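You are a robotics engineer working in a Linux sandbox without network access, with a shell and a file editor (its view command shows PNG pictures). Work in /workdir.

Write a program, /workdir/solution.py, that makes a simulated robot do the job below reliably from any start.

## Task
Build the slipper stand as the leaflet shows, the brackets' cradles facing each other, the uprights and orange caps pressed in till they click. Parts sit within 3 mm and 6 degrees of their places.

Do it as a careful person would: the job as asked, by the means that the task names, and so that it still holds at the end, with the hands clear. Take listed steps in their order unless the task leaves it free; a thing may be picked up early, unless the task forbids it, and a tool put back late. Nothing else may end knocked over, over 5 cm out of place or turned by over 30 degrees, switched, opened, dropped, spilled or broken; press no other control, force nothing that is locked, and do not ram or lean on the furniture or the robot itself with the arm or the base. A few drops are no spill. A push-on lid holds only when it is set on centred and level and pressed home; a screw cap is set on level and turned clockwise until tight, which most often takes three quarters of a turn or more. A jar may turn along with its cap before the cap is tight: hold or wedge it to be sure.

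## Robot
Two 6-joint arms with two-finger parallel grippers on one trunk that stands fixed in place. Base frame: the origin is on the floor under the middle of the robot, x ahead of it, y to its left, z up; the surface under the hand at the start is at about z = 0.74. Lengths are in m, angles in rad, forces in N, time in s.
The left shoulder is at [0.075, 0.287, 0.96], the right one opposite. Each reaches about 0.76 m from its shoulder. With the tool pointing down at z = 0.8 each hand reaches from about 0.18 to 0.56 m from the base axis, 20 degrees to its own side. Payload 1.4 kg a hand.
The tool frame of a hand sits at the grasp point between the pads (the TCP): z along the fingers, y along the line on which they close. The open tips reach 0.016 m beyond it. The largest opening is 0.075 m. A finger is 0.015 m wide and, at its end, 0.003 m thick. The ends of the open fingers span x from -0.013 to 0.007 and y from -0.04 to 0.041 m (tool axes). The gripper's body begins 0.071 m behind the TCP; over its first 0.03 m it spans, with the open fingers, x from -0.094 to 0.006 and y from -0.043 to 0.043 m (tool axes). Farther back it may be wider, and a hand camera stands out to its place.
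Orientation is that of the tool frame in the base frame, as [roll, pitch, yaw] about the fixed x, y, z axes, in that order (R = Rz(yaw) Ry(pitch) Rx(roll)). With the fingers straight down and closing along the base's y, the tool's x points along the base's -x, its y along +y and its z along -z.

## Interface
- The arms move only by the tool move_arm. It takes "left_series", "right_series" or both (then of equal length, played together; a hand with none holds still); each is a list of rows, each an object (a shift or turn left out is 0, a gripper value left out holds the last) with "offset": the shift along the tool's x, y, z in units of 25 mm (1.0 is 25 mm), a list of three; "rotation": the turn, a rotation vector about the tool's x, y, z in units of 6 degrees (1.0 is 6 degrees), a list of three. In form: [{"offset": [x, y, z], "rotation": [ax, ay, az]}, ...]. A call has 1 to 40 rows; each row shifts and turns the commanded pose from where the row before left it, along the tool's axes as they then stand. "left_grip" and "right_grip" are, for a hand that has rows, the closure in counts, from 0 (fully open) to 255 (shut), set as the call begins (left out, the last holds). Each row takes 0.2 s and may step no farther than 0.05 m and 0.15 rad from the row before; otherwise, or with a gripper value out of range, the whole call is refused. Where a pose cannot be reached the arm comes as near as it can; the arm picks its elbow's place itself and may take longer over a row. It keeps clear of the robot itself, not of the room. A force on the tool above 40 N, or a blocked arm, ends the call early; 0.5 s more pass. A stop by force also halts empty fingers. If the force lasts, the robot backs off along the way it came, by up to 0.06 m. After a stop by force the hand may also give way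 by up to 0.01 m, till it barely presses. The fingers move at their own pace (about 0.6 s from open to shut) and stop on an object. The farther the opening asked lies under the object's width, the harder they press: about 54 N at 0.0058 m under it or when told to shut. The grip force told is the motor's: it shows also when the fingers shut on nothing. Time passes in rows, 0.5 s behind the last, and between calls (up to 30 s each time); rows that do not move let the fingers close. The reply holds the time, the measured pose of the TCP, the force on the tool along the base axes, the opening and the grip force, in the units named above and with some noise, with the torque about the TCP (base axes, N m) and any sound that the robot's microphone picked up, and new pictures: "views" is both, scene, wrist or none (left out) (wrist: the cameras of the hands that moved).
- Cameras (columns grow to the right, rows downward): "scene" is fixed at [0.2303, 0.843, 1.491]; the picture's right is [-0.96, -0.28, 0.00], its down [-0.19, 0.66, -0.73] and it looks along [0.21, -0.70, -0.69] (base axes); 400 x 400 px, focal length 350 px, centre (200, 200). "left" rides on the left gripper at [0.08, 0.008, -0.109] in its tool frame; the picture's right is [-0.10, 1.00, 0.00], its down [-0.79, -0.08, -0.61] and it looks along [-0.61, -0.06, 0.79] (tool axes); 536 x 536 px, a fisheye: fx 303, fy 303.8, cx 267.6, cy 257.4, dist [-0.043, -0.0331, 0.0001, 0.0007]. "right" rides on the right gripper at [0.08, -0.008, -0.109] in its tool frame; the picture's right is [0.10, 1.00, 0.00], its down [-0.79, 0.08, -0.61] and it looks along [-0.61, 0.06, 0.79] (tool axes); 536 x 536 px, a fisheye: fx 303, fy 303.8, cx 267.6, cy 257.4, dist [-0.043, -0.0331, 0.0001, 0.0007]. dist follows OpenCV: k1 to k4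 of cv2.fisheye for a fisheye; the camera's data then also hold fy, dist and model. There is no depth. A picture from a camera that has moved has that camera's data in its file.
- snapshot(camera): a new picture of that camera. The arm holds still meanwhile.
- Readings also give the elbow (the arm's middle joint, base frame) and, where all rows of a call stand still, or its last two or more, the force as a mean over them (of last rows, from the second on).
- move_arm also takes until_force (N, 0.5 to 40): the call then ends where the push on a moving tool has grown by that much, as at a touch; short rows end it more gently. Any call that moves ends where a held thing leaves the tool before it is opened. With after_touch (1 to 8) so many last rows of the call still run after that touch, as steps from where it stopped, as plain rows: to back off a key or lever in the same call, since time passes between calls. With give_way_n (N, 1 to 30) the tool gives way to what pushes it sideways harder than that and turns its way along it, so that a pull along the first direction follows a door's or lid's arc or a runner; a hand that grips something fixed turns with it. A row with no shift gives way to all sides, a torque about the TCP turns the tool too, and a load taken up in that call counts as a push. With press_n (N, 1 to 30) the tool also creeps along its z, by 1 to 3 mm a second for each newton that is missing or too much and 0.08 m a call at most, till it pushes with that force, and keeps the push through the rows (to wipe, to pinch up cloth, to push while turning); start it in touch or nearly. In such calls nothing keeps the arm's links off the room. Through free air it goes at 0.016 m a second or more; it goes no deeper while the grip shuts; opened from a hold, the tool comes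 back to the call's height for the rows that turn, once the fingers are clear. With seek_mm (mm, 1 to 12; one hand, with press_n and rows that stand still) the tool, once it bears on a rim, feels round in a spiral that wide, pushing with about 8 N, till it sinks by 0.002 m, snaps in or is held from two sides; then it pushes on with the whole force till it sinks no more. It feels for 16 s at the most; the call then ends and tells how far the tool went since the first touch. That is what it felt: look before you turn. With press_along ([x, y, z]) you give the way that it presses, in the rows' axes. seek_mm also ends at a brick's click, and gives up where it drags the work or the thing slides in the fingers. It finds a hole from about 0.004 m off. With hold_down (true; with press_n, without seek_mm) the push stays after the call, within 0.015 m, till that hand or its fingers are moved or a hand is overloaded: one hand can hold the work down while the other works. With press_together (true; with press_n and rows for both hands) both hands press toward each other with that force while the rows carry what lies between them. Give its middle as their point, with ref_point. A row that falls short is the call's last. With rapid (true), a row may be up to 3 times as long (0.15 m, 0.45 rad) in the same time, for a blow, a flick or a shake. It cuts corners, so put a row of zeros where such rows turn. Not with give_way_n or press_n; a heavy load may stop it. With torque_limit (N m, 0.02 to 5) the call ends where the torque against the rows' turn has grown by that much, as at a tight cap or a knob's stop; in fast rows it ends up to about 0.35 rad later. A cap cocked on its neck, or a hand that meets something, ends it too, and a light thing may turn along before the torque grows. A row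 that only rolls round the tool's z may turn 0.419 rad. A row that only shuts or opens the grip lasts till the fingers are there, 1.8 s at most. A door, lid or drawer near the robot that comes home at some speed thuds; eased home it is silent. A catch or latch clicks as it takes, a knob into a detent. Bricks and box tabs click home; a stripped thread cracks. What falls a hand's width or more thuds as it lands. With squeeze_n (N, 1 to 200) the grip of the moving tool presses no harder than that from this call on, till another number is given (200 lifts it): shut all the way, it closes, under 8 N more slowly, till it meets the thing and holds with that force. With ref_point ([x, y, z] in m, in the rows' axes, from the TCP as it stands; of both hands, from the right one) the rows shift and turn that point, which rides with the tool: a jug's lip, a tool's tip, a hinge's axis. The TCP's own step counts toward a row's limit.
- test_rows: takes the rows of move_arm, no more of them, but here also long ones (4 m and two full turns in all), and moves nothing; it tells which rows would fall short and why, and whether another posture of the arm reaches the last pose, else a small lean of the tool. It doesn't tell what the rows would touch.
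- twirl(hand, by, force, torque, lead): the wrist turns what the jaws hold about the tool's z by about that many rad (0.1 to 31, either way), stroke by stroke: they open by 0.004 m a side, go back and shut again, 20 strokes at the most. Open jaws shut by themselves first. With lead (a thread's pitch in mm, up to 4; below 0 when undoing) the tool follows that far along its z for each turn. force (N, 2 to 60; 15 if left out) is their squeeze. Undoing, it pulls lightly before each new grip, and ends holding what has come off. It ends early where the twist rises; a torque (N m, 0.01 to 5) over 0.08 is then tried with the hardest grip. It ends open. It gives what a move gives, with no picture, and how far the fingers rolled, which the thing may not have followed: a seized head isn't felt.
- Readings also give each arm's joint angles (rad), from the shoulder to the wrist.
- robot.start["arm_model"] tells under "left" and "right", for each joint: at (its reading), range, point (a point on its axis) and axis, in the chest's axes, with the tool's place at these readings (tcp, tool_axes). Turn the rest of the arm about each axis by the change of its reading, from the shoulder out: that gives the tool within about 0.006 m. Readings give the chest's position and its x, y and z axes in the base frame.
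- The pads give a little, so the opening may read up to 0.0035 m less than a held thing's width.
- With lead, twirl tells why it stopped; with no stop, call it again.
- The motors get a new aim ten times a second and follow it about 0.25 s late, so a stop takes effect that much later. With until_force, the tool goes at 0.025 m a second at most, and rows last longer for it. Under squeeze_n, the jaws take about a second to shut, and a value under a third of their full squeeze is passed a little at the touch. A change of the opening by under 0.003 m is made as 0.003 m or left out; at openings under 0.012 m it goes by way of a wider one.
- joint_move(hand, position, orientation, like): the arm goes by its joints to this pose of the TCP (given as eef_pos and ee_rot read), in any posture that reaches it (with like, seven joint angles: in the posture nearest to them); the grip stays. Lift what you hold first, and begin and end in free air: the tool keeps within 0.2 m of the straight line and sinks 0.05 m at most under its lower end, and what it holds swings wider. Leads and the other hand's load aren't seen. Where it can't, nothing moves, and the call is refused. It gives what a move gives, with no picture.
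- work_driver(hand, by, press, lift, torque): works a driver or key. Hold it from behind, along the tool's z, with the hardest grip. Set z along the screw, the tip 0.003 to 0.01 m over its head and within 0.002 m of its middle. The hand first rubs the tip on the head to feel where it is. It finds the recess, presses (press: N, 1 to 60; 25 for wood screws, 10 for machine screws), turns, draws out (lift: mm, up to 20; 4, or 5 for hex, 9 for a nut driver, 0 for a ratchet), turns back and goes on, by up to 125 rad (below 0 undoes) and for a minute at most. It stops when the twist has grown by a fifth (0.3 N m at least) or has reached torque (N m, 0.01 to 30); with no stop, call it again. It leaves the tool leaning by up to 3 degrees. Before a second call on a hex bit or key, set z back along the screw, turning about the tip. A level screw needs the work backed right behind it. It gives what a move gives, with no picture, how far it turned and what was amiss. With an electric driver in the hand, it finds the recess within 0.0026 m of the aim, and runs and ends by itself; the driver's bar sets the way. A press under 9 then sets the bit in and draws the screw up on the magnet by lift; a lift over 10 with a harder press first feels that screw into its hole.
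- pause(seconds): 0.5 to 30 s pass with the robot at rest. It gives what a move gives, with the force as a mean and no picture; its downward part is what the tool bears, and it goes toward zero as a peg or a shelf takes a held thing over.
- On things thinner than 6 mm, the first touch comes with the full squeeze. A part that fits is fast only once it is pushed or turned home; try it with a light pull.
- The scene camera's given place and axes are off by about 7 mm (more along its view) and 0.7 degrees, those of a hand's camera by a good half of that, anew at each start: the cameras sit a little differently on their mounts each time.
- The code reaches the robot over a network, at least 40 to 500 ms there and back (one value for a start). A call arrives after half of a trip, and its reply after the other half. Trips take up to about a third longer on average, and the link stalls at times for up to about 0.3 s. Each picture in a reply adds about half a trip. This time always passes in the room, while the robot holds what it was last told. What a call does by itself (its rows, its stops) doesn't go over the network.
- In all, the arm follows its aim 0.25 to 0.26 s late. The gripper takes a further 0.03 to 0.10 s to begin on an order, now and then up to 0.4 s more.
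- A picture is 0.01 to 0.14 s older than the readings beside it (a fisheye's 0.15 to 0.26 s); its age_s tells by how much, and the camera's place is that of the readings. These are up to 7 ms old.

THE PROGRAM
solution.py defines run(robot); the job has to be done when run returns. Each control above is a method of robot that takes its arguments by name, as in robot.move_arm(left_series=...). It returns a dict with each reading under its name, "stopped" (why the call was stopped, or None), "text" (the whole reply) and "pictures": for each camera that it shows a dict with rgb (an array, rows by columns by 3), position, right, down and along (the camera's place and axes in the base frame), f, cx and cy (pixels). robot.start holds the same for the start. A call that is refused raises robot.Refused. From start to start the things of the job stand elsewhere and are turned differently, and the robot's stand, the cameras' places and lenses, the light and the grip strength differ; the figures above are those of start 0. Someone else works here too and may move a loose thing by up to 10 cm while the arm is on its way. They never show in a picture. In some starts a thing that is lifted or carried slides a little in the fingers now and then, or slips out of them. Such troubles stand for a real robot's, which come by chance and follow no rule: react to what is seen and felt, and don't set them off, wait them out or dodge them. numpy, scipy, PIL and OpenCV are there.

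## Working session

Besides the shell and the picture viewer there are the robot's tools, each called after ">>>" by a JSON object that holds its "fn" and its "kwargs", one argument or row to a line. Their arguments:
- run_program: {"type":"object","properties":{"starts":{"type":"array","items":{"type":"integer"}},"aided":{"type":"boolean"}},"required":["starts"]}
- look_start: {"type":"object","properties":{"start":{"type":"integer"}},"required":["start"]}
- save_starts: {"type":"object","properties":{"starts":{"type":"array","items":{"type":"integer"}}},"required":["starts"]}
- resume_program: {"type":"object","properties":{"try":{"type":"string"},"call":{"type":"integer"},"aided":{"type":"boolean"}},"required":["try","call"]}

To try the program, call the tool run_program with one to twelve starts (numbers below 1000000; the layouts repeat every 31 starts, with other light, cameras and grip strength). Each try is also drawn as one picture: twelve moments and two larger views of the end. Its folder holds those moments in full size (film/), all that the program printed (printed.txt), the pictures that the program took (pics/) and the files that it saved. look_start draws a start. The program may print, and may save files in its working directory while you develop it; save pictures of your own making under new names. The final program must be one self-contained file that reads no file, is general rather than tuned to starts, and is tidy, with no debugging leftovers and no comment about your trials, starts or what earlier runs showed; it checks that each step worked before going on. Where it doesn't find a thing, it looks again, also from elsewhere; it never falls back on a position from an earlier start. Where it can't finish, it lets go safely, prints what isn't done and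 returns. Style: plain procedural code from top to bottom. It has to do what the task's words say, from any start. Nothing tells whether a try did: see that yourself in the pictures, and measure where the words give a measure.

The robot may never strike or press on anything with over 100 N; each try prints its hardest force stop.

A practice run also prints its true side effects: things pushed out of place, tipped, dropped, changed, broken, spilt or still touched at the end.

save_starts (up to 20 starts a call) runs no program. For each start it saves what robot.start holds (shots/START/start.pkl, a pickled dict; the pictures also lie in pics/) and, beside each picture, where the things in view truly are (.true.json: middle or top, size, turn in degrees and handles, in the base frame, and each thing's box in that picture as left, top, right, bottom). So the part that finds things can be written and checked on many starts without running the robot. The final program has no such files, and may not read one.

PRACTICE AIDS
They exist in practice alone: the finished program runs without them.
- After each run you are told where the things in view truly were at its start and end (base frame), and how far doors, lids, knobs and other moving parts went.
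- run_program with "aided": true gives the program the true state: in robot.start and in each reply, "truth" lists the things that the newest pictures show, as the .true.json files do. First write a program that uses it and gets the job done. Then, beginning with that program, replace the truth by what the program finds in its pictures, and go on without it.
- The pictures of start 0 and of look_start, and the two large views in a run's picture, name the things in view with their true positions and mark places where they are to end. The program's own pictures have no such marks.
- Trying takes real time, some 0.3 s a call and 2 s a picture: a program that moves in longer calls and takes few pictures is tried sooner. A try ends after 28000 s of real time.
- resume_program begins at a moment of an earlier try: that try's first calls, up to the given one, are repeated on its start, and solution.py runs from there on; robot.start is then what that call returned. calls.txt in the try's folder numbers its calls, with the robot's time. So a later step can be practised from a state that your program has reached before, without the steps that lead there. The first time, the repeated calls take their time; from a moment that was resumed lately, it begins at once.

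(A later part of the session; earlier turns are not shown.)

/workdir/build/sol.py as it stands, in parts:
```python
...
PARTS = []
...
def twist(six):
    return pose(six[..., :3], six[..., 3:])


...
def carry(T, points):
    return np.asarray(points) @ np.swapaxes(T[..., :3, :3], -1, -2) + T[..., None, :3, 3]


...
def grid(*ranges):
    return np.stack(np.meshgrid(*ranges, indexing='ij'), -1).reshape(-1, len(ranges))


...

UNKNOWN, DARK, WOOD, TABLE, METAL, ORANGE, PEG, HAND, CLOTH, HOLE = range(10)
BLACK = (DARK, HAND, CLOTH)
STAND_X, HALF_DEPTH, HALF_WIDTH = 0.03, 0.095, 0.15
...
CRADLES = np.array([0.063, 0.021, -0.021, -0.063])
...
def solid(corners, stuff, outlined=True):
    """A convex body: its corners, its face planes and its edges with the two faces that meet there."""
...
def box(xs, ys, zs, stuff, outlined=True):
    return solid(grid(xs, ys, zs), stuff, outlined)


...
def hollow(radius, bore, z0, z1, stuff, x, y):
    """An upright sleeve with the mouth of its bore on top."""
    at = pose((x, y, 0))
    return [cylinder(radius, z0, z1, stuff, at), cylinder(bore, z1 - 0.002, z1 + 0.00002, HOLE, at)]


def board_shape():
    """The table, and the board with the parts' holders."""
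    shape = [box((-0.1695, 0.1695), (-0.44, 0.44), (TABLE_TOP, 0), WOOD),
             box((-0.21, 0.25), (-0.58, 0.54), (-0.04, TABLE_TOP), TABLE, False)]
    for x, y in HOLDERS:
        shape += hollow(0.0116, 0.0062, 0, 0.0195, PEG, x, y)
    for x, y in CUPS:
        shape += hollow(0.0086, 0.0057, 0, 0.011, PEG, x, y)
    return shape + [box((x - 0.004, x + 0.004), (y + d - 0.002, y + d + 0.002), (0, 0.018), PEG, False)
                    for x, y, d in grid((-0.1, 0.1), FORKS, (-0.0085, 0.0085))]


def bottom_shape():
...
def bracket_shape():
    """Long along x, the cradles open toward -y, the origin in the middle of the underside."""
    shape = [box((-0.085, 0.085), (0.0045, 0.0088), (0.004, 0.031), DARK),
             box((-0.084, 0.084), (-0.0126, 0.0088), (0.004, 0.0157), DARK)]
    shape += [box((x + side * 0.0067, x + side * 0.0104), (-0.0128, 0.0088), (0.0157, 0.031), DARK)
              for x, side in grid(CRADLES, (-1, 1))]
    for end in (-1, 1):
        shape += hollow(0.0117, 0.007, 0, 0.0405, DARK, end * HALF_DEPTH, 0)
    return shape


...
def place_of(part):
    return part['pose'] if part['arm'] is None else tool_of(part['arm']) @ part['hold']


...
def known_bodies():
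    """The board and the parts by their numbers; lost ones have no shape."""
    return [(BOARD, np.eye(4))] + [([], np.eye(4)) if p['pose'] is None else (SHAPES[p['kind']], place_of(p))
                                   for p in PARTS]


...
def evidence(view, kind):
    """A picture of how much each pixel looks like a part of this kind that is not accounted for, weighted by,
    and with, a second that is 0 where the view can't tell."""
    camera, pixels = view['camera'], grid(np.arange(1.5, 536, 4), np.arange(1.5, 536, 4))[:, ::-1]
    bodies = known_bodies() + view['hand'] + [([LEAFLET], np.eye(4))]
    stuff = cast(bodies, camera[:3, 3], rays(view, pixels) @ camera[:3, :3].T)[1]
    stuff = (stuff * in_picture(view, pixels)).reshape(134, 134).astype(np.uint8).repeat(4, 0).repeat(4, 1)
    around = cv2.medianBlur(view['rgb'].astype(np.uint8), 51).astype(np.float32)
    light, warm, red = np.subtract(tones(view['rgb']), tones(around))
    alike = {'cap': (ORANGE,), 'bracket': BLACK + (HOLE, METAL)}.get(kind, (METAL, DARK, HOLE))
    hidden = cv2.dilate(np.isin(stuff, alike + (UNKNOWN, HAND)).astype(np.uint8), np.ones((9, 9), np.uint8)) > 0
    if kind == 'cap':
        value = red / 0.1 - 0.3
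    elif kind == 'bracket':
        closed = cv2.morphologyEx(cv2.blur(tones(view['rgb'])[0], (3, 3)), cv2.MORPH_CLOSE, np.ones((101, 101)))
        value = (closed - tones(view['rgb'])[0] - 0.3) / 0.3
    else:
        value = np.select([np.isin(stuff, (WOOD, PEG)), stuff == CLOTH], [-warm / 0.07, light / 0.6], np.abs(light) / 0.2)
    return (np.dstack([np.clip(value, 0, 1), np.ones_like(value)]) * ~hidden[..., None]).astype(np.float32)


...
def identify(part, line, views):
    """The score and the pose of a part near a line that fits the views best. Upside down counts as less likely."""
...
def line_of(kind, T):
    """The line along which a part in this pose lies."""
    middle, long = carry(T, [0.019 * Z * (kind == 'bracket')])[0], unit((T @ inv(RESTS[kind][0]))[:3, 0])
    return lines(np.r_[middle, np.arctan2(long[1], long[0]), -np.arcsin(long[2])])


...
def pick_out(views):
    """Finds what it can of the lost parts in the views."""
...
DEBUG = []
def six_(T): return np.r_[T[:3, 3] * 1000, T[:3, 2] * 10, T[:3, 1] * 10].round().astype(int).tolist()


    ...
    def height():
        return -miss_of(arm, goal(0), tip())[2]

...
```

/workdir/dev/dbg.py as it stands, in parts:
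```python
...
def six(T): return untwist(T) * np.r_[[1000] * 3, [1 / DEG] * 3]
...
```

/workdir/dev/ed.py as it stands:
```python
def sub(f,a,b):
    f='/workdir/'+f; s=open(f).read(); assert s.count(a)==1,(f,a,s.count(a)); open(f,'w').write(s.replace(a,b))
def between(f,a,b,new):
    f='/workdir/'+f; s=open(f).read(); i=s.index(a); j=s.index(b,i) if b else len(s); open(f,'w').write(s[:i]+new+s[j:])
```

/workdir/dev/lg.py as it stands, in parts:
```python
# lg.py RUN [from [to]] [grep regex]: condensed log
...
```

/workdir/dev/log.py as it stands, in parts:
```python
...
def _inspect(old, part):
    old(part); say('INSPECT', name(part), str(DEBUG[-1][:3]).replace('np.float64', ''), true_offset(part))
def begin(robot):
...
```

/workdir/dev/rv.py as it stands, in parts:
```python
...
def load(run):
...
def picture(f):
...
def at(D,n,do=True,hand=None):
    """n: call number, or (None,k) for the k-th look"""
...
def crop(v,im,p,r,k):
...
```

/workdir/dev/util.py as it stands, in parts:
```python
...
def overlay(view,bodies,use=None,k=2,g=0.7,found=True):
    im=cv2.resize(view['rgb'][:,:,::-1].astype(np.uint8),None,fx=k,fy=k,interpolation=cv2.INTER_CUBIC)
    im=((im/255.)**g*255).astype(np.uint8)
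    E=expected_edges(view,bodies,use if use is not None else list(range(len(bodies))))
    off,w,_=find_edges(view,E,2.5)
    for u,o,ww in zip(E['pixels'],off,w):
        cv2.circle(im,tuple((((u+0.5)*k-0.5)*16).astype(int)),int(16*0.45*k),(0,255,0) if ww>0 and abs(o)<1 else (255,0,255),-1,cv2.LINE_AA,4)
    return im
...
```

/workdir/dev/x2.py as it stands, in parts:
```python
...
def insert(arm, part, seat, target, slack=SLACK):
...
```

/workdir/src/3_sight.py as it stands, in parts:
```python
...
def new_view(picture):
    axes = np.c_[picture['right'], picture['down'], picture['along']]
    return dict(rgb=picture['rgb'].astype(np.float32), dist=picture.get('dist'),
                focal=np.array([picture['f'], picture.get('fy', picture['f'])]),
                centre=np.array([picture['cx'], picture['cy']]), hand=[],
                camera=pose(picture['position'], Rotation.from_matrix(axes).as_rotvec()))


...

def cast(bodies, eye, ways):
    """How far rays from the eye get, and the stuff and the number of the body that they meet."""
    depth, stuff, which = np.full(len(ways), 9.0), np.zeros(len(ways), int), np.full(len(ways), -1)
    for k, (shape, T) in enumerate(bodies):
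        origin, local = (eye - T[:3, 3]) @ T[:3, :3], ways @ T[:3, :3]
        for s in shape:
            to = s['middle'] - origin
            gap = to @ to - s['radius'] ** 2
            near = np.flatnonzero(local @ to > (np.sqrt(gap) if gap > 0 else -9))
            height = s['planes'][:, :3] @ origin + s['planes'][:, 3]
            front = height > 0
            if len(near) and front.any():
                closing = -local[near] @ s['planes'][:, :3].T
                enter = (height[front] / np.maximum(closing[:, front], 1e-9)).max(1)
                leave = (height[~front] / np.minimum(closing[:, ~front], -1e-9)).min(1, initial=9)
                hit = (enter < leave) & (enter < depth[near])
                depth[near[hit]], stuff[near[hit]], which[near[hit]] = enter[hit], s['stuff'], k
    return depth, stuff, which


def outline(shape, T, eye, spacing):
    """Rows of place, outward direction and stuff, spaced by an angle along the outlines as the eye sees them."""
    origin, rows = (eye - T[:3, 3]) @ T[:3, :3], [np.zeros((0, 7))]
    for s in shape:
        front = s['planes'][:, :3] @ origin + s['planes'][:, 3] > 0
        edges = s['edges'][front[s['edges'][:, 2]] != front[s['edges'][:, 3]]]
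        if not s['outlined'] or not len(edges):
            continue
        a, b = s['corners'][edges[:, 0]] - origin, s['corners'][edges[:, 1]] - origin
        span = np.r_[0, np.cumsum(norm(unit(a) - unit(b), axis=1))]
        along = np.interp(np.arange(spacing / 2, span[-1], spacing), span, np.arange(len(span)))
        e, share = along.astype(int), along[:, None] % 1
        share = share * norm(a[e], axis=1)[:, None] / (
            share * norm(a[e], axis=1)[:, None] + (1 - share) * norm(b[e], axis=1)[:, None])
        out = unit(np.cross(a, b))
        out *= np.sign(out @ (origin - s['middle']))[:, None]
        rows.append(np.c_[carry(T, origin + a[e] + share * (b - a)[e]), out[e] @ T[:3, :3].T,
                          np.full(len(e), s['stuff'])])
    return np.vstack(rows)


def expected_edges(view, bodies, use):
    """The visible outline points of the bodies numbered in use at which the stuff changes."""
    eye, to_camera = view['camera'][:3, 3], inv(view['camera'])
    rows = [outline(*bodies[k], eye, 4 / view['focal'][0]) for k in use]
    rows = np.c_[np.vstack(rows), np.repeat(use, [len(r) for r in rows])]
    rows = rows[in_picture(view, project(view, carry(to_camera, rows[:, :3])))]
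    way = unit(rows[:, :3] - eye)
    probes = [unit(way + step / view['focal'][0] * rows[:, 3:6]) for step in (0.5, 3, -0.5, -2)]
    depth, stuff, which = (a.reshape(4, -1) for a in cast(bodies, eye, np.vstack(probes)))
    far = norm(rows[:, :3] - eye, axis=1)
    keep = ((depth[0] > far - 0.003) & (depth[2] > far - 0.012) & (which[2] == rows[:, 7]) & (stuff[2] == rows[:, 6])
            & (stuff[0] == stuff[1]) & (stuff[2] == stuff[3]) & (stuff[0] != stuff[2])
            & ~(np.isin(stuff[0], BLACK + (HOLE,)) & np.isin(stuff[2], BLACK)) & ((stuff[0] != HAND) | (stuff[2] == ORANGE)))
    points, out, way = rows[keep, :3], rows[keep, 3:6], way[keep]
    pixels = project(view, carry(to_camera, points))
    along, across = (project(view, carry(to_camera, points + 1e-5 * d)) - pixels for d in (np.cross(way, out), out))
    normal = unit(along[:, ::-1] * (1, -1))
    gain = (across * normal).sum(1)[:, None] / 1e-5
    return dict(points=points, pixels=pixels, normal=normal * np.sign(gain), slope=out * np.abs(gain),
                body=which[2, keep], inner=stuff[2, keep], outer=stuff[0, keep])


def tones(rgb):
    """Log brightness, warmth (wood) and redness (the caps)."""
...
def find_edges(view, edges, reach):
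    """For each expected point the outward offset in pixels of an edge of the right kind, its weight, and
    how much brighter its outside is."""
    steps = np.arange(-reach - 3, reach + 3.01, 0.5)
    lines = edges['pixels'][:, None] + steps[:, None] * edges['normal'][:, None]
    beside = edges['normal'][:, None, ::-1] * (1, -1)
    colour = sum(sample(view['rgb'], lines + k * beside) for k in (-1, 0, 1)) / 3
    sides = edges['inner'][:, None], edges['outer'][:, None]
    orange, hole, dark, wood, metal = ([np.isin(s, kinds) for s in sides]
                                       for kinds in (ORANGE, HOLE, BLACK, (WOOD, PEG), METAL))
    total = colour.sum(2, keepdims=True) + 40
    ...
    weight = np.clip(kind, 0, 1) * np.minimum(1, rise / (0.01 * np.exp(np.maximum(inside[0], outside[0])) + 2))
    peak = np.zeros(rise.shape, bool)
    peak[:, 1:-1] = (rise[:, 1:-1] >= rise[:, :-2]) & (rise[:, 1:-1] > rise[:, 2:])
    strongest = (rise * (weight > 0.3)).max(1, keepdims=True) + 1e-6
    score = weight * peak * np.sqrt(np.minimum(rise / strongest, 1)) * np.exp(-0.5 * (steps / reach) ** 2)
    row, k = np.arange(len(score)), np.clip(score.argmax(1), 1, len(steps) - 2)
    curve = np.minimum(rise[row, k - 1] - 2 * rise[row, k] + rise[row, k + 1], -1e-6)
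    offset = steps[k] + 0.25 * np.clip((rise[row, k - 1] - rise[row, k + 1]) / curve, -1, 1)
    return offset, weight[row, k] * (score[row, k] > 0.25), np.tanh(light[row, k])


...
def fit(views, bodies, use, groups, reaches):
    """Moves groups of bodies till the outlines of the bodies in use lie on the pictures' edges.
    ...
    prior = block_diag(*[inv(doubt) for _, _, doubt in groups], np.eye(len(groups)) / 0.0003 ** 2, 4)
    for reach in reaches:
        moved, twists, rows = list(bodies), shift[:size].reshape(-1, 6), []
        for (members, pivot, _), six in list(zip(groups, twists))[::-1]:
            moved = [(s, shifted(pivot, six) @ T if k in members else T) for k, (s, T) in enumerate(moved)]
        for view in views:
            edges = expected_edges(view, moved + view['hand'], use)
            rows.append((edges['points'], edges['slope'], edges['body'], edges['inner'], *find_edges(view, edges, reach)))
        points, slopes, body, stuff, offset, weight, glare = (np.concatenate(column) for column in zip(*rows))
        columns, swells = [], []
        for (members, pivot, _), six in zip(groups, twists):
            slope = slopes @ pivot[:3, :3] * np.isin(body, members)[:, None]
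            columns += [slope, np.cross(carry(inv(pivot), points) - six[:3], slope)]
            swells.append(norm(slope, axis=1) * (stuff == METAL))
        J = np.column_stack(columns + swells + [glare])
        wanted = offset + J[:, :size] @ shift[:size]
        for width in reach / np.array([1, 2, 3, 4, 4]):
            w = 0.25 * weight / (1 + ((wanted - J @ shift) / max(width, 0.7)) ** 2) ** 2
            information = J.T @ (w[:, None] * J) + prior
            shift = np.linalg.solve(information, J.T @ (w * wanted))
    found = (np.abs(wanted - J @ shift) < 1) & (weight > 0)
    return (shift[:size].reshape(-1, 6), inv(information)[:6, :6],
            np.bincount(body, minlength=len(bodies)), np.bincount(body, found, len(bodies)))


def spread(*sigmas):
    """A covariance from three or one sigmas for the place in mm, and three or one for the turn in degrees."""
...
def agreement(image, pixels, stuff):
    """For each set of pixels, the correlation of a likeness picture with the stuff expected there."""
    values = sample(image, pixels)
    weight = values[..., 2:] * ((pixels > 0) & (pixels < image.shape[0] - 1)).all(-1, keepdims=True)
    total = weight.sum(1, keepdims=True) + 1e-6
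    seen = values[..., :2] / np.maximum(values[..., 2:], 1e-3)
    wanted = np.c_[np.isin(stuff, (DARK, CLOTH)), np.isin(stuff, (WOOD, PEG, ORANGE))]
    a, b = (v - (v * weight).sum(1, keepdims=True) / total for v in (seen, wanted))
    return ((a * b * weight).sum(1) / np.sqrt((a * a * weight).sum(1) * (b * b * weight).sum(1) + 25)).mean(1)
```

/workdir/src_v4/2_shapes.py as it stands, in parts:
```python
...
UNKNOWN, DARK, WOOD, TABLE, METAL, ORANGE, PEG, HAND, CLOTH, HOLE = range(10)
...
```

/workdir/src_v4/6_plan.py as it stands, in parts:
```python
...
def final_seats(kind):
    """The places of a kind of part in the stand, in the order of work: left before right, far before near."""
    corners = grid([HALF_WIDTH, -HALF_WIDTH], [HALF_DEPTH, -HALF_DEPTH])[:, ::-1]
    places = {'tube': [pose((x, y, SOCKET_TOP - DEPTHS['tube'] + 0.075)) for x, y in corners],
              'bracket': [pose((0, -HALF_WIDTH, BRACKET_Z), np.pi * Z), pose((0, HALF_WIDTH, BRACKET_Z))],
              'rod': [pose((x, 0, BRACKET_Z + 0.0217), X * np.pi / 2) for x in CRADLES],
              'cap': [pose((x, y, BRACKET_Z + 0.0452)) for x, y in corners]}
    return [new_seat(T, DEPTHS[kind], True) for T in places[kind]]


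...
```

View /workdir/v/a.png

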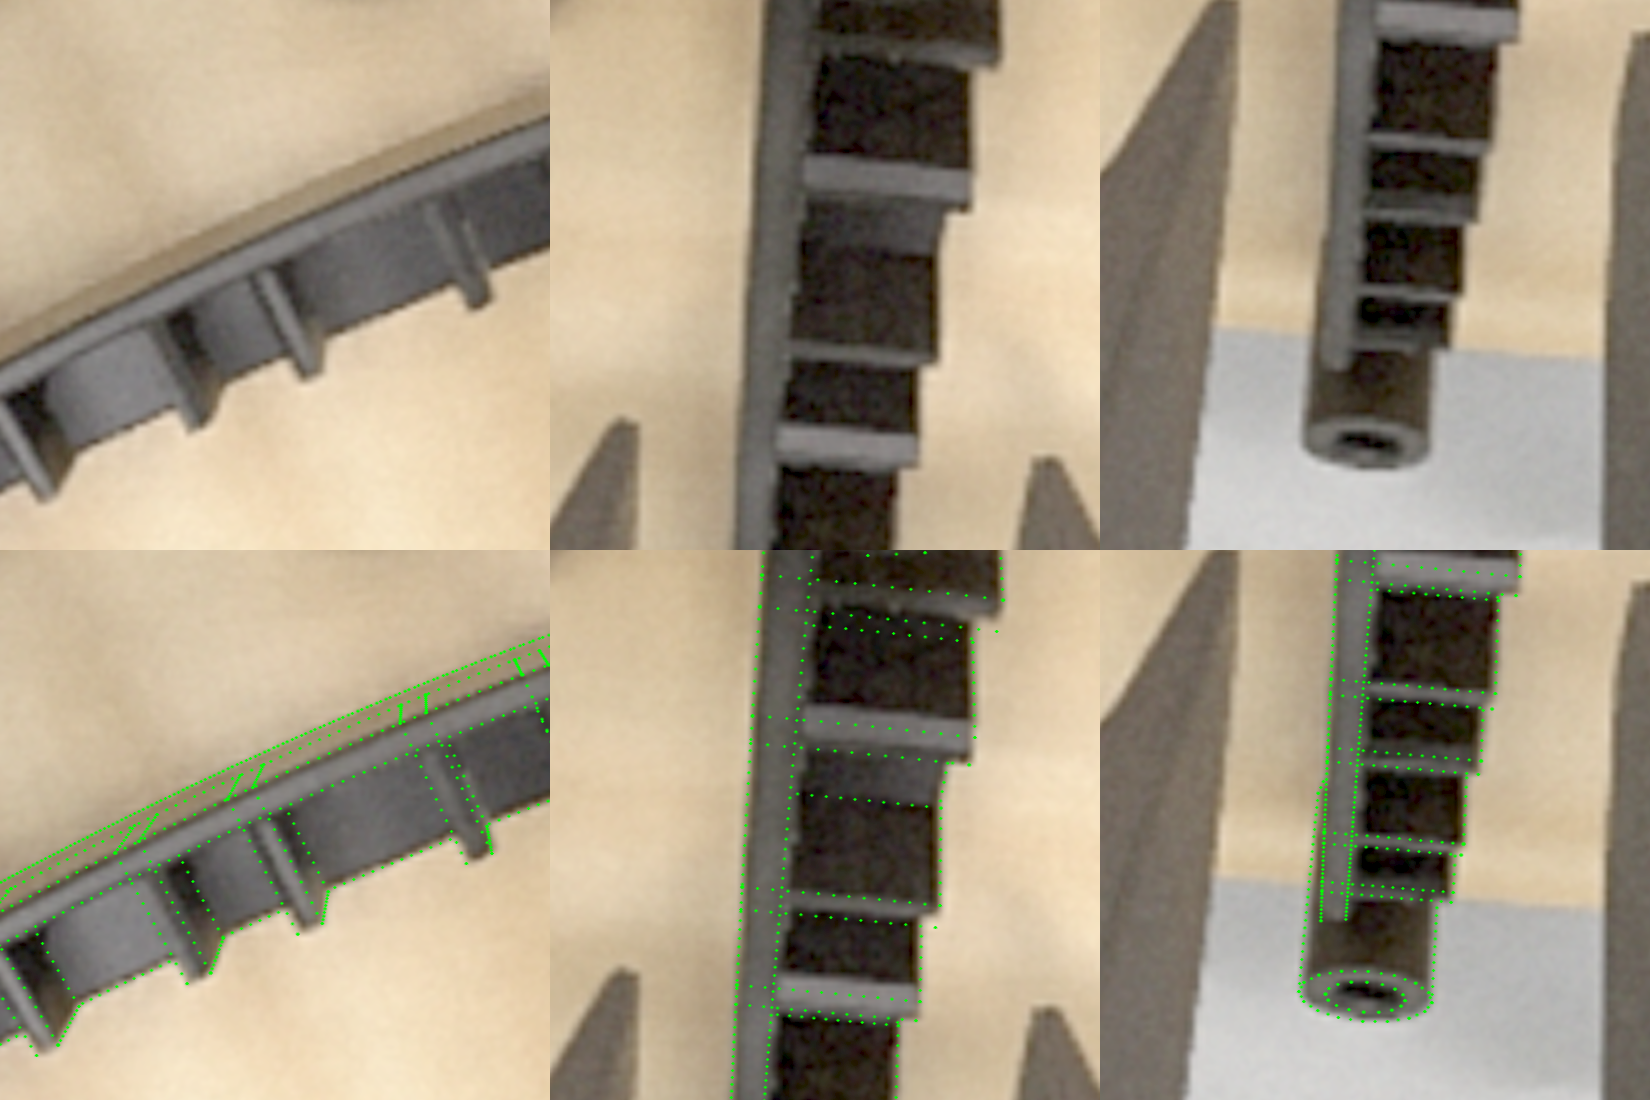

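```bash
cd /workdir && grep -n "cast(" src/*.py dev/rv.py dev/util.py | cut -c1-170; python - <<'E'
import sys; sys.path.insert(0,'dev')
from ed import *
sub('src/2_shapes.py',"UNKNOWN, DARK, WOOD, TABLE, METAL, ORANGE, PEG, HAND, CLOTH, HOLE = range(10)\nBLACK = (DARK, HAND, CLOTH)",
"# What things are made of. The brackets' plastic is LIT where it faces up.\nUNKNOWN, DARK, WOOD, TABLE, METAL, ORANGE, PEG, HAND, CLOTH, HOLE, PLASTIC, LIT = range(12)\nBLACK = (DARK, HAND, CLOTH, PLASTIC, LIT)")
between('src/2_shapes.py',"    shape = [box((-0.085, 0.085), (0.0045","    return shape\n\n\n# A finger","""    shape = [box((-0.085, 0.085), (0.0045, 0.0088), (0.004, 0.031), PLASTIC),
             box((-0.084, 0.084), (-0.0126, 0.0088), (0.004, 0.0157), PLASTIC)]
    wall = (0.0067, 0.0157), (0.0067, 0.0275), (0.009, 0.031), (0.0104, 0.031), (0.0104, 0.0157)
    shape += [solid([(x + side * d, y, z) for d, z in wall for y in (-0.0128, 0.0045)], PLASTIC)
              for x, side in grid(CRADLES, (-1, 1))]
    for end in (-1, 1):
        shape += hollow(0.0117, 0.007, 0, 0.0405, PLASTIC, end * HALF_DEPTH, 0)
""")
sub('src/3_sight.py',"""                enter = (height[front] / np.maximum(closing[:, front], 1e-9)).max(1)
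                leave = (height[~front] / np.minimum(closing[:, ~front], -1e-9)).min(1, initial=9)
                hit = (enter < leave) & (enter < depth[near])
                depth[near[hit]], stuff[near[hit]], which[near[hit]] = enter[hit], s['stuff'], k
""","""                enter = height[front] / np.maximum(closing[:, front], 1e-9)
                leave = (height[~front] / np.minimum(closing[:, ~front], -1e-9)).min(1, initial=9)
                face, enter = enter.argmax(1), enter.max(1)
                hit = (enter < leave) & (enter < depth[near])
                depth[near[hit]], stuff[near[hit]], which[near[hit]] = enter[hit], faces(s, T)[front][face[hit]], k
""")
sub('src/3_sight.py',"def cast(bodies",'''def faces(s, T):
    """The stuff of a solid's faces."""
    return np.where((s['stuff'] == PLASTIC) & (s['planes'][:, :3] @ T[2, :3] > 0.45), LIT, s['stuff'])


def cast(bodies''')
sub('src/3_sight.py',"""        front = s['planes'][:, :3] @ origin + s['planes'][:, 3] > 0
        edges = s['edges'][front[s['edges'][:, 2]] != front[s['edges'][:, 3]]]
""","""        seen = faces(s, T) * (s['planes'][:, :3] @ origin + s['planes'][:, 3] > 0)
        edges = s['edges'][seen[s['edges'][:, 2]] != seen[s['edges'][:, 3]]]
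""")
between('src/3_sight.py',"    far = norm(rows[:, :3] - eye, axis=1)\n","    points, out, way = rows[keep","""    far, crease = norm(rows[:, :3] - eye, axis=1), (stuff >= PLASTIC).all(0)
    plain = np.minimum(stuff, PLASTIC)
    stuff = np.where(crease, np.where(stuff == LIT, PLASTIC, HOLE), plain)
    dim = np.isin(stuff[0], BLACK + (HOLE,)) & np.isin(stuff[2], BLACK) | (stuff[0] == HAND) & (stuff[2] != ORANGE)
    keep = ((depth[0] > far - 0.003) & (depth[2] > far - 0.012) & (which[2] == rows[:, 7]) & (plain[2] == rows[:, 6])
            & (stuff[0] == stuff[1]) & (stuff[2] == stuff[3]) & (stuff[0] != stuff[2]) & (crease | ~dim))
""")
sub('src/3_sight.py',"np.isin(stuff, (DARK, CLOTH)), np.isin","np.isin(stuff, BLACK), np.isin")
sub('src/7_search.py',"(METAL, DARK, HOLE))","(METAL, DARK, HOLE, PLASTIC, LIT))")
E
cp build/sol.py build/sol_old.py; dev/mk.sh dev/dbg.py dev/log.py dev/y1.py
cat > dev/brk.py <<'E'
# bracket found shares on saved looks, by edge type
import sys; sys.path.insert(0,'/workdir/dev')
from rv import *
for run in sys.argv[1:]:
    D=load(run); ks=[]
    for k,(n,hand,s,w) in enumerate(D['looks']):
        a,P,_=pickle.loads(s)
        ps=[p for p in P if p['kind']=='bracket' and p['pose'] is not None and (p['number'] in w or p['arm'] is not None)]
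        if ps: ks.append((k,ps[0]['number']))
    for k,num in ks[::3]:
        arm,v=at(D,(None,k),False); p=PARTS[num-1]; T0=place_of(p); H0=p['hold'] if p['arm'] else T0
        arm,v=at(D,(None,k)); p=PARTS[num-1]; H=p['hold'] if p['arm'] else p['pose']
        E=expected_edges(v,known_bodies()+v['hand'],[num]); o,w,_=find_edges(v,E,2.5); ok=(w>0)&(abs(o)<1)
        cr=np.isin(E['inner'],(HOLE,PLASTIC))&np.isin(E['outer'],(HOLE,PLASTIC))
        print(run[4:],D['looks'][k][0],'held' if p['arm'] else '    ','%.2f'%v['share'],'sil %d/%d crease %d/%d'%(ok[~cr].sum(),(~cr).sum(),ok[cr].sum(),cr.sum()),six(inv(H0)@H))
E
(python dev/brk.py 016_start2 016_start0 013_start8 > /tmp/a.txt & python dev/brk.py 013_start11 013_start27 012_start30 >/tmp/b.txt; wait; cat /tmp/a.txt /tmp/b.txt) 2>&1
```

```text
src/3_sight.py:44:def cast(bodies, eye, ways):
src/3_sight.py:93:    depth, stuff, which = (a.reshape(4, -1) for a in cast(bodies, eye, np.vstack(probes)))
src/5_look.py:23:        depth, stuff, _ = cast([(BOARD, np.eye(4)), (SHAPES['bottom'], pose(STAND_X * X))], eye, ways)
src/5_look.py:72:    hidden = (cast(own, camera[:3, 3], ways @ camera[:3, :3].T)[1] > 0) | ~in_picture(view, pixels)
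src/5_look.py:79:        depth, stuff, _ = cast(bodies, eye[:3, 3], ways)
src/7_search.py:10:    stuff = cast(bodies, camera[:3, 3], rays(view, pixels) @ camera[:3, :3].T)[1]
src/7_search.py:77:    depth, stuff, _ = cast(known_bodies(), line[:3, 3] + 0.01 * Z, -Z[None])
dev/rv.py:43:                way=unit(P-v['camera'][:3,3]); d=cast([(shape,T)],v['camera'][:3,3],way)[0]
1806 solution.py
Traceback (most recent call last):
  File "/workdir/dev/brk.py", line 12, in <module>
    arm,v=at(D,(None,k)); p=PARTS[num-1]; H=p['hold'] if p['arm'] else p['pose']
          ~~^^^^^^^^^^^^
  File "/workdir/dev/rv.py", line 27, in at
    if do: v['sure']=locate(arm,v,[PARTS[i-1] for i in w])
                     ~~~~~~^^^^^^^^^^^^^^^^^^^^^^^^^^^^^^^
  File "/workdir/build/sol.py", line 767, in locate
    arm['held']['hold'] = arm['held']['taken']
                          ~~~~~~~~~~~^^^^^^^^^
KeyError: 'taken'
start2 175      0.76 sil 149/152 crease 61/140 [ 0.4 -0.1  0.2 -0.2 -0.1 -0.1]
start2 187 held 0.83 sil 85/88 crease 80/157 [-0.  -0.1  0.5  0.   0.3  0.1]
start2 206      0.83 sil 145/152 crease 63/137 [-0.1 -0.2  1.4  0.1 -0.2 -0.1]
start0 201      0.70 sil 140/143 crease 46/143 [ 0.2 -0.1  0.1  0.1  0.  -0.1]
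start0 212 held 0.85 sil 75/82 crease 87/158 [ 0.  -0.1  1.   0.1  0.5  0. ]
start0 231      0.82 sil 108/118 crease 72/145 [-0.2 -0.3  1.5  0.1 -0.  -0. ]
start0 250 held 0.86 sil 288/329 crease 78/134 [-0.2 -0.5  0.  -0.5  0.3  0.5]
start0 263      0.81 sil 262/297 crease 75/113 [ 0.5 -0.4 -0.4  0.3  0.2 -0. ]
start0 274 held 0.71 sil 326/348 crease 101/155 [-0.1 -0.6 -0.3 -0.4  0.3 -0.1]
start0 288      0.82 sil 263/285 crease 70/143 [-0.6 -0.2 -0.2  0.  -0.   0. ]
start0 311      0.74 sil 145/163 crease 102/170 [-0.1  0.  -0.2  0.   0.   0. ]
start0 324 held 0.75 sil 37/141 crease 48/109 [-0.4 -1.   0.2  1.3  0.1  0.2]
start0 337      0.76 sil 138/150 crease 86/157 [-0.3 -0.3  0.2 -0.1  0.1 -0.5]
start0 353 held 0.96 sil 49/90 crease 69/165 [-0.1 -0.3 -1.  -0.3  1.4  0.1]
start0 370 held 0.97 sil 48/91 crease 69/164 [-0.3 -0.3 -1.1 -0.3  1.9 -0.2]
start8 186      0.68 sil 152/157 crease 66/141 [ 0.1 -0.2  0.2 -0.1 -0.1 -0.1]
start8 195 held 0.82 sil 23/90 crease 17/177 [ 0.  0.  0. -0.  0. -0.]
start8 219      0.84 sil 137/144 crease 78/163 [-0.1 -0.2  1.5  0.  -0.2 -0.1]
start8 236 held 0.81 sil 138/153 crease 122/274 [ 0.   0.5 -1.6  1.1  0.2 -0.3]
start8 248      0.75 sil 174/174 crease 237/290 [ 0.8  1.5  0.2 -0.   0.1  0.1]
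start8 263 held 0.72 sil 112/119 crease 79/172 [-0.2 -0.2  0.5  0.1 -0.1 -0.1]
start8 283 held 0.97 sil 56/64 crease 72/171 [ 0.2 -0.1  0.8 -0.  -0.8 -0. ]
start11 167      0.76 sil 130/141 crease 53/126 [ 0.6 -0.  -0.   0.1 -0.  -0.1]
start11 180 held 0.82 sil 79/92 crease 75/121 [-0.  -0.1  0.1  0.   0.2  0. ]
start11 197      0.81 sil 106/115 crease 59/126 [ 0.1  0.2 -3.3  0.   0.2  0. ]
start11 214 held 0.80 sil 75/91 crease 70/121 [-0.  -0.2 -1.7 -0.4 -0.9 -0.2]
start11 226 held 0.90 sil 68/81 crease 52/134 [-0.8 -0.1  1.3  0.2  2.6  0.2]
start11 239      0.81 sil 134/174 crease 54/171 [-0.   0.  -0.2  0.   0.1  0.2]
start11 253 held 0.77 sil 50/176 crease 36/154 [ 0.6 -0.1 -1.6  0.4 -0.6 -0.2]
start11 266      0.83 sil 162/187 crease 98/202 [ 0.  -0.1  0.1  0.  -0.  -0.1]
start11 280 held 0.97 sil 79/93 crease 97/221 [ 0.1 -0.1  0.5 -0.  -0.3 -0. ]
start27 164      0.68 sil 138/148 crease 63/139 [ 0.3 -0.2  0.1 -0.1 -0.1 -0.1]
start27 179 held 0.84 sil 71/82 crease 68/148 [ 0.2  0.   0.5 -0.1  0.2 -0.1]
start27 194      0.86 sil 117/139 crease 78/136 [ 0.8 -0.2  1.5  0.1  0.  -0.2]
start27 210 held 0.91 sil 136/155 crease 93/247 [-0.2  0.1 -0.1  0.2  0.   0.2]
start27 222      0.76 sil 164/164 crease 207/275 [0.2 0.2 0.1 0.  0.1 0.2]
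start27 239 held 0.76 sil 83/122 crease 82/172 [ 0.5 -0.2  0.2  0.1  0.  -0. ]
start27 264 held 0.97 sil 55/70 crease 75/170 [ 0.2 -0.1  0.6 -0.  -0.3 -0.1]
start30 304      0.75 sil 153/157 crease 73/153 [ 0.3 -0.2  0.1  0.1 -0.2 -0.2]
```

```bash
cd /workdir && cat > dev/bo.py <<'E'
import sys; sys.path.insert(0,'/workdir/dev')
from rv import *
ims=[]
for a in sys.argv[1:]:
    run,n,num,x=a.split(':'); D=load(run); arm,v=at(D,int(n)); p=PARTS[int(num)-1]; T=place_of(p); k=4; r=68
    c=carry(T,[(int(x)/1000,0,0.02)])[0]
    ims.append(crop(v,overlay(v,known_bodies()+v['hand'],[int(num)],k,.55),c,r,k))
while len(ims)%3: ims.append(0*ims[0])
cv2.imwrite('/workdir/v/a.png',np.vstack([np.hstack(ims[i:i+3]) for i in range(0,len(ims),3)]))
E
python dev/lg.py 013_start8 186 197 '^look' | cut -c1-150; python dev/bo.py 016_start2:175:10:30 016_start2:187:10:30 016_start2:206:10:0 016_start0:201:10:0 013_start8:195:10:30 013_start11:167:10:0
```

```text
186 R 0.67 jump [-1.1 0.4 0] stand [0.1 -0.1 0] | bracket11 184/198 [-0.1 0.1 0.1 0.1 0.1 -0.1]
188 R 0.71 jump [-0.7 -0.2 -0.8] stand [0 0.1 0] | bracket11 176/198 [-0.2 0.2 0.1 0.1 0 0]
193 R 0.70 jump [0.3 0.5 0.5] stand [-0.1 0 0] | bracket11 39/150 
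195 R 0.83 jump [-0.5 -0.4 -0.3] stand [0.1 -0.1 0] | bracket11 59/123 [0 0.2 0.7 -0.1 -1.3 -0.4]
197 R 0.82 jump [-0.2 -0.4 -0.3] stand [0 0 0] | bracket11 62/118 [-0.1 -0.1 -0.1 0 -0.1 0.1]
```

View /workdir/v/a.png

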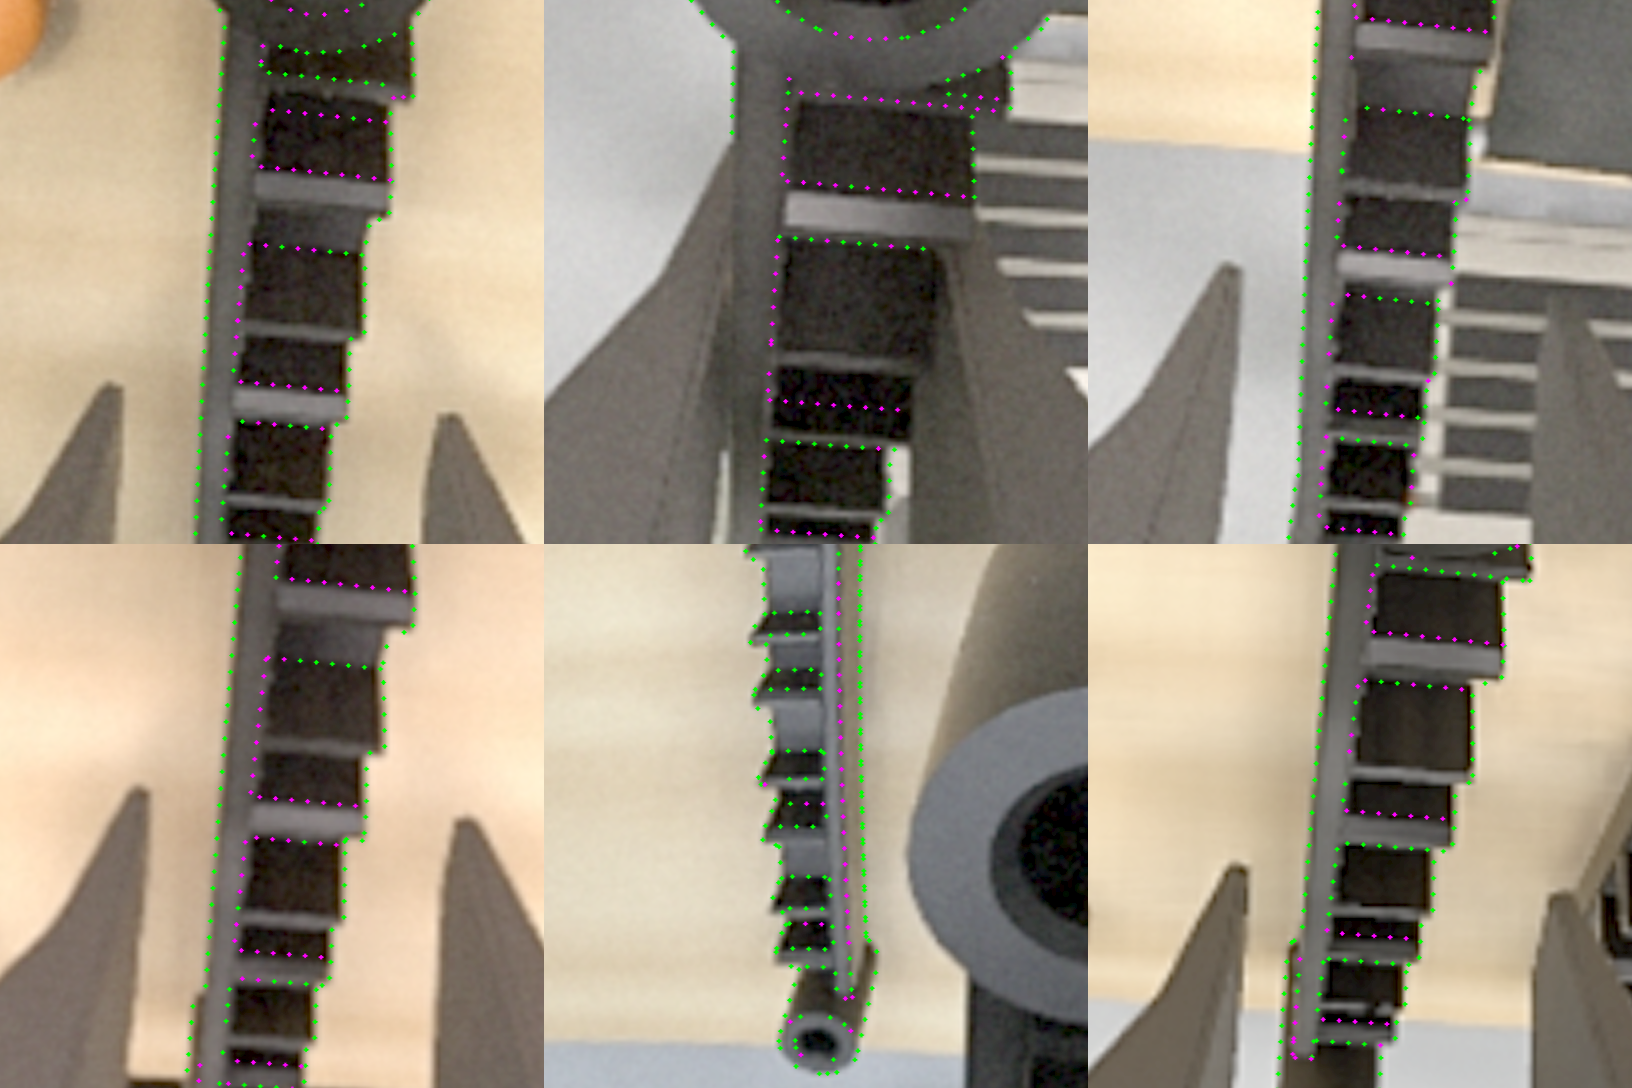

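```bash
cd /workdir && cat > dev/bcal.py <<'E'
import sys; sys.path.insert(0,'/workdir/dev')
from rv import *
P=dict(bi=4.5,bo=8.8,bz=31,z0=4,fy=-12.6,fz=15.7,wi=6.7,cz=27.5,tx=9,wo=10.4,wz=31,wy=-12.8,r=11.7,bore=7,h=40.5)
def shape(P):
    p={k:v/1000 for k,v in P.items()}
    S=[box((-0.085,0.085),(p['bi'],p['bo']),(p['z0'],p['bz']),PLASTIC),box((-0.084,0.084),(p['fy'],p['bo']),(p['z0'],p['fz']),PLASTIC)]
    wall=(p['wi'],p['fz']),(p['wi'],p['cz']),(min(p['tx'],p['wo']-1e-4),p['wz']),(p['wo'],p['wz']),(p['wo'],p['fz'])
    S+=[solid([(x+side*d,y,z) for d,z in wall for y in (p['wy'],p['bi'])],PLASTIC) for x,side in grid(CRADLES,(-1,1))]
    for e in(-1,1): S+=hollow(p['r'],p['bore'],0,p['h'],PLASTIC,e*HALF_DEPTH,0)
    return S
L=[]
for run in '016_start2 016_start0 013_start8 013_start11 013_start27'.split():
    D=load(run); ks=[]
    for k,(n,hand,s,w) in enumerate(D['looks']):
        a,Q,_=pickle.loads(s)
        ps=[p for p in Q if p['kind']=='bracket' and p['pose'] is not None and (p['number'] in w or p['arm'] is not None)]
        if ps: ks.append((k,ps[0]['number']))
    for k,num in ks[1::3]:
        arm,v=at(D,(None,k)); p=PARTS[num-1]
        if p['seen'][1]>0.55*p['seen'][0]: L.append([v,known_bodies(),num])
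print(len(L))
def refit(S):
    for l in L:
        v,B,num=l; T=B[num][1]; B[num]=(S,T)
        tw=fit([v],B,[num],[([num],T,spread(1.5,1))],(3,2.5))[0]; B[num]=(S,T@twist(tw[0]))
def score(P,tell=False):
    S=shape(P); tot=0; c=np.zeros(4)
    for v,B,num in L:
        B[num]=(S,B[num][1]); E=expected_edges(v,B+v['hand'],[num]); o,w,_=find_edges(v,E,2.5)
        tot+=(np.minimum(w*2,1)*np.exp(-o**2/1.0)-.55).sum(); ok=(w>0)&(abs(o)<1)
        cr=np.isin(E['inner'],(HOLE,PLASTIC))&np.isin(E['outer'],(HOLE,PLASTIC)); c+=ok[~cr].sum(),(~cr).sum(),ok[cr].sum(),cr.sum()
    if tell: print(round(tot),c,{k:round(v,2) for k,v in P.items()},flush=True)
    return tot
for step in(.6,.5,.4,.3,.2):
    refit(shape(P)); s=score(P,True)
    for k in P:
        for d in(step,-step):
            moved=False
            while True:
                Q=dict(P,**{k:P[k]+d}); t=score(Q)
                if t<=s+3: break
                P,s,moved=Q,t,True
            if moved: break
refit(shape(P)); score(P,True)
E
timeout 560 python dev/bcal.py
```

```text
32
812 [4336. 4728. 2988. 5479.] {'bi': 4.5, 'bo': 8.8, 'bz': 31, 'z0': 4, 'fy': -12.6, 'fz': 15.7, 'wi': 6.7, 'cz': 27.5, 'tx': 9, 'wo': 10.4, 'wz': 31, 'wy': -12.8, 'r': 11.7, 'bore': 7, 'h': 40.5}
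1950 [4420. 4723. 4225. 5670.] {'bi': 3.9, 'bo': 8.8, 'bz': 31, 'z0': 4, 'fy': -12.6, 'fz': 15.1, 'wi': 6.7, 'cz': 28.7, 'tx': 8.4, 'wo': 10.4, 'wz': 31, 'wy': -12.8, 'r': 11.7, 'bore': 7, 'h': 40.5}
2000 [4426. 4736. 4321. 5763.] {'bi': 3.9, 'bo': 8.8, 'bz': 31, 'z0': 4, 'fy': -12.6, 'fz': 15.1, 'wi': 6.7, 'cz': 28.7, 'tx': 7.9, 'wo': 10.4, 'wz': 31, 'wy': -12.8, 'r': 11.7, 'bore': 7, 'h': 40.5}
2004 [4424. 4738. 4313. 5760.] {'bi': 3.9, 'bo': 8.8, 'bz': 31, 'z0': 4, 'fy': -12.6, 'fz': 15.1, 'wi': 6.7, 'cz': 28.7, 'tx': 7.9, 'wo': 10.4, 'wz': 31, 'wy': -12.8, 'r': 11.7, 'bore': 7, 'h': 40.5}
2031 [4420. 4737. 4366. 5760.] {'bi': 3.9, 'bo': 8.8, 'bz': 31, 'z0': 4, 'fy': -12.6, 'fz': 14.8, 'wi': 6.7, 'cz': 28.7, 'tx': 7.9, 'wo': 10.4, 'wz': 31, 'wy': -12.8, 'r': 11.7, 'bore': 7, 'h': 40.5}
2254 [4492. 4767. 4484. 5716.] {'bi': 3.9, 'bo': 8.8, 'bz': 30.8, 'z0': 4, 'fy': -12.4, 'fz': 14.8, 'wi': 6.5, 'cz': 28.9, 'tx': 7.9, 'wo': 10.4, 'wz': 31, 'wy': -12.8, 'r': 11.7, 'bore': 7.2, 'h': 40.3}
```

```bash
cd /workdir && python - <<'E'
import sys; sys.path.insert(0,'dev')
from ed import *
between('src/2_shapes.py',"    shape = [box((-0.085, 0.085), (0.0045","    return shape\n\n\n# A finger","""    shape = [box((-0.085, 0.085), (0.0039, 0.0088), (0.004, 0.0308), PLASTIC),
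             box((-0.084, 0.084), (-0.0124, 0.0088), (0.004, 0.0148), PLASTIC)]
    wall = (0.0065, 0.0148), (0.0065, 0.0289), (0.0079, 0.031), (0.0104, 0.031), (0.0104, 0.0148)
    shape += [solid([(x + side * d, y, z) for d, z in wall for y in (-0.0128, 0.0039)], PLASTIC)
              for x, side in grid(CRADLES, (-1, 1))]
    for end in (-1, 1):
        shape += hollow(0.0117, 0.0072, 0, 0.0403, PLASTIC, end * HALF_DEPTH, 0)
""")
sub('src/6_plan.py',"BRACKET_Z + 0.0217","BRACKET_Z + 0.0213")
sub('src/3_sight.py',"""                centre=np.array([picture['cx'], picture['cy']]), hand=[],
""","""                centre=np.array([picture['cx'], picture['cy']]), hand=[],
                level=np.percentile(tones(picture['rgb'][::8, ::8])[0], 80),
""")
sub('src/3_sight.py','''    """For each expected point the outward offset in pixels of an edge of the right kind, its weight, and
    how much brighter its outside is."""''','''    """For each expected point the outward offset in pixels of an edge of the right kind, its weight, how much
    brighter its outside is, and whether there had to be one: nothing dark shows against a dark ground."""''')
sub('src/3_sight.py',"""    return offset, weight[row, k] * (score[row, k] > 0.25), np.tanh(light[row, k])
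""","""    due = ~dark[0][:, 0] | ~np.isin(edges['outer'], (TABLE, UNKNOWN)) | (np.median(outside[0], 1) > view['level'] - 9)
    return offset, weight[row, k] * (score[row, k] > 0.25), np.tanh(light[row, k]), due
""".replace("np.median(outside[0], 1) > view['level'] - 9","outside[0][:, len(steps) // 2 + 2] > view['level'] - 0.9"))
sub('src/3_sight.py',"offset, weight, glare = (np","offset, weight, glare, due = (np")
sub('src/3_sight.py',"np.bincount(body, minlength=len(bodies)), np.bincount","np.bincount(body, due | found, len(bodies)), np.bincount")
E
sed -i 's/off,w,_=find_edges/off,w,*_=find_edges/' dev/util.py; sed -i 's/o,w,_=find_edges/o,w,*_=find_edges/' dev/brk.py dev/bcal.py
dev/mk.sh dev/dbg.py dev/log.py dev/y1.py
cat > dev/insp.py <<'E'
# insp.py RUN part n n [n..] : identify a part from these looks, from the pose it had at the first, and by pick_out
import sys; sys.path.insert(0,'/workdir/dev')
from rv import *
D=load(sys.argv[1]); num=int(sys.argv[2])
for g in sys.argv[3:]:
    ns=[int(n) for n in g.split(',')]; views=[]; T=None
    for n in ns:
        arm,v=at(D,n); views.append(v); T=PARTS[num-1]['pose'] if T is None else T
    p=PARTS[num-1]; p['pose']=None; t=time.process_time()
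    if T is not None:
        identify(p,line_of(p['kind'],T),views); print(g,'from',six_(T),str(DEBUG[-1][:3]).replace('np.float64',''),'%.0fs'%(time.process_time()-t))
    else:
        DEBUG.clear(); pick_out(views); print(g,'search',None if p['pose'] is None else six_(p['pose']),str([d[:2] for d in DEBUG if d[0][1]>0]).replace('np.float64',''),'%.0fs'%(time.process_time()-t))
E
(python dev/insp.py 016_start2 11 208,210 212,214 216,218 224,226 228,230 > /tmp/a.txt & python dev/insp.py 016_start2 11 234,236 242,244 250,252 260,262 292,294 >/tmp/b.txt; wait; cat /tmp/a.txt /tmp/b.txt) 2>&1
```

```text
1808 solution.py
208,210 from [-178, -350, -1, -1, 1, 10, -10, -1, -1] [([-180, -350, -3, -2, 0, 10, -10, -1, -2], (107.9)), ([-180, -357, 37, -1, 0, -10, -10, -1, 1], (27.6)), ([-177, -354, 39, 0, -1, -10, 10, 1, 0], (23.3))] 1s
212,214 search [-178, -350, -3, -2, 0, 10, -10, -1, -2] [[([-178, -350, -3, -2, 0, 10, -10, -1, -2], (126.4)), ([-182, -352, 29, 0, 0, 10, -10, -1, 0], 0)]] 1s
216,218 from [-179, -350, -3, 0, 0, 10, -10, -1, 0] [([-179, -350, -2, -2, 0, 10, -10, -1, -2], (99.3)), ([-182, -353, 28, 1, 0, -10, -10, -1, -1], (42.6)), ([-179, -347, 31, 1, 0, -10, 10, 1, 1], 0)] 1s
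224,226 from [-179, -350, -3, 0, 1, 10, -10, -1, 0] [([-180, -350, -3, -2, 0, 10, -10, -1, -2], (83.4)), ([-181, -348, 39, 0, -1, -10, -10, -1, 0], (34.6)), ([-177, -354, 32, 0, 0, -10, 10, 1, 0], (5.7))] 1s
228,230 search [-178, -350, -3, -3, 0, 10, -10, -1, -2] [[([-178, -350, -3, -3, 0, 10, -10, -1, -2], (113.6)), ([-163, -347, 16, -10, -1, -1, 1, 0, -10], (31.6))]] 1s
234,236 from [-161, -356, 5, -10, -1, 1, 1, 0, 10] [([-161, -357, -1, -10, -1, 0, 0, 0, 10], 0), ([-181, -357, 25, 1, 0, -10, -10, -1, -1], 0), ([-199, -352, 15, 10, 1, 0, 0, 0, -10], 0)] 1s
242,244 from [-179, -351, -2, 0, 0, 10, -10, -1, 0] [([-179, -350, -3, -2, 0, 10, -10, -1, -2], (84.6)), ([-201, -352, 10, 10, 1, 2, 2, 0, -10], (17.7)), ([-174, -349, -2, -3, 0, 10, 10, 1, 3], 0)] 1s
250,252 from [-194, -354, 22, 10, 1, -2, 2, 1, 10] [([-178, -350, -3, -3, 0, 10, -10, -1, -2], (106.3)), ([-178, -351, 46, 0, -1, -10, -10, -1, 0], (32.1)), ([-161, -353, 2, -10, -1, 0, 0, 0, 10], (13.3))] 1s
260,262 search [-178, -350, -3, -3, 0, 10, -10, -1, -2] [[([-178, -350, -3, -3, 0, 10, -10, -1, -2], (111.0)), ([-163, -347, 14, -10, -1, -1, 1, 0, -10], (11.8))]] 1s
292,294 from [-161, -347, 12, -10, -1, 2, 2, 0, 10] [([-179, -350, -2, -1, 0, 10, -10, -1, -1], (16.3)), ([-180, -357, 31, 0, 0, -10, -10, -1, 0], (12.3)), ([-179, -349, 17, 0, 0, 10, 10, 1, 0], 0)] 1s
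```

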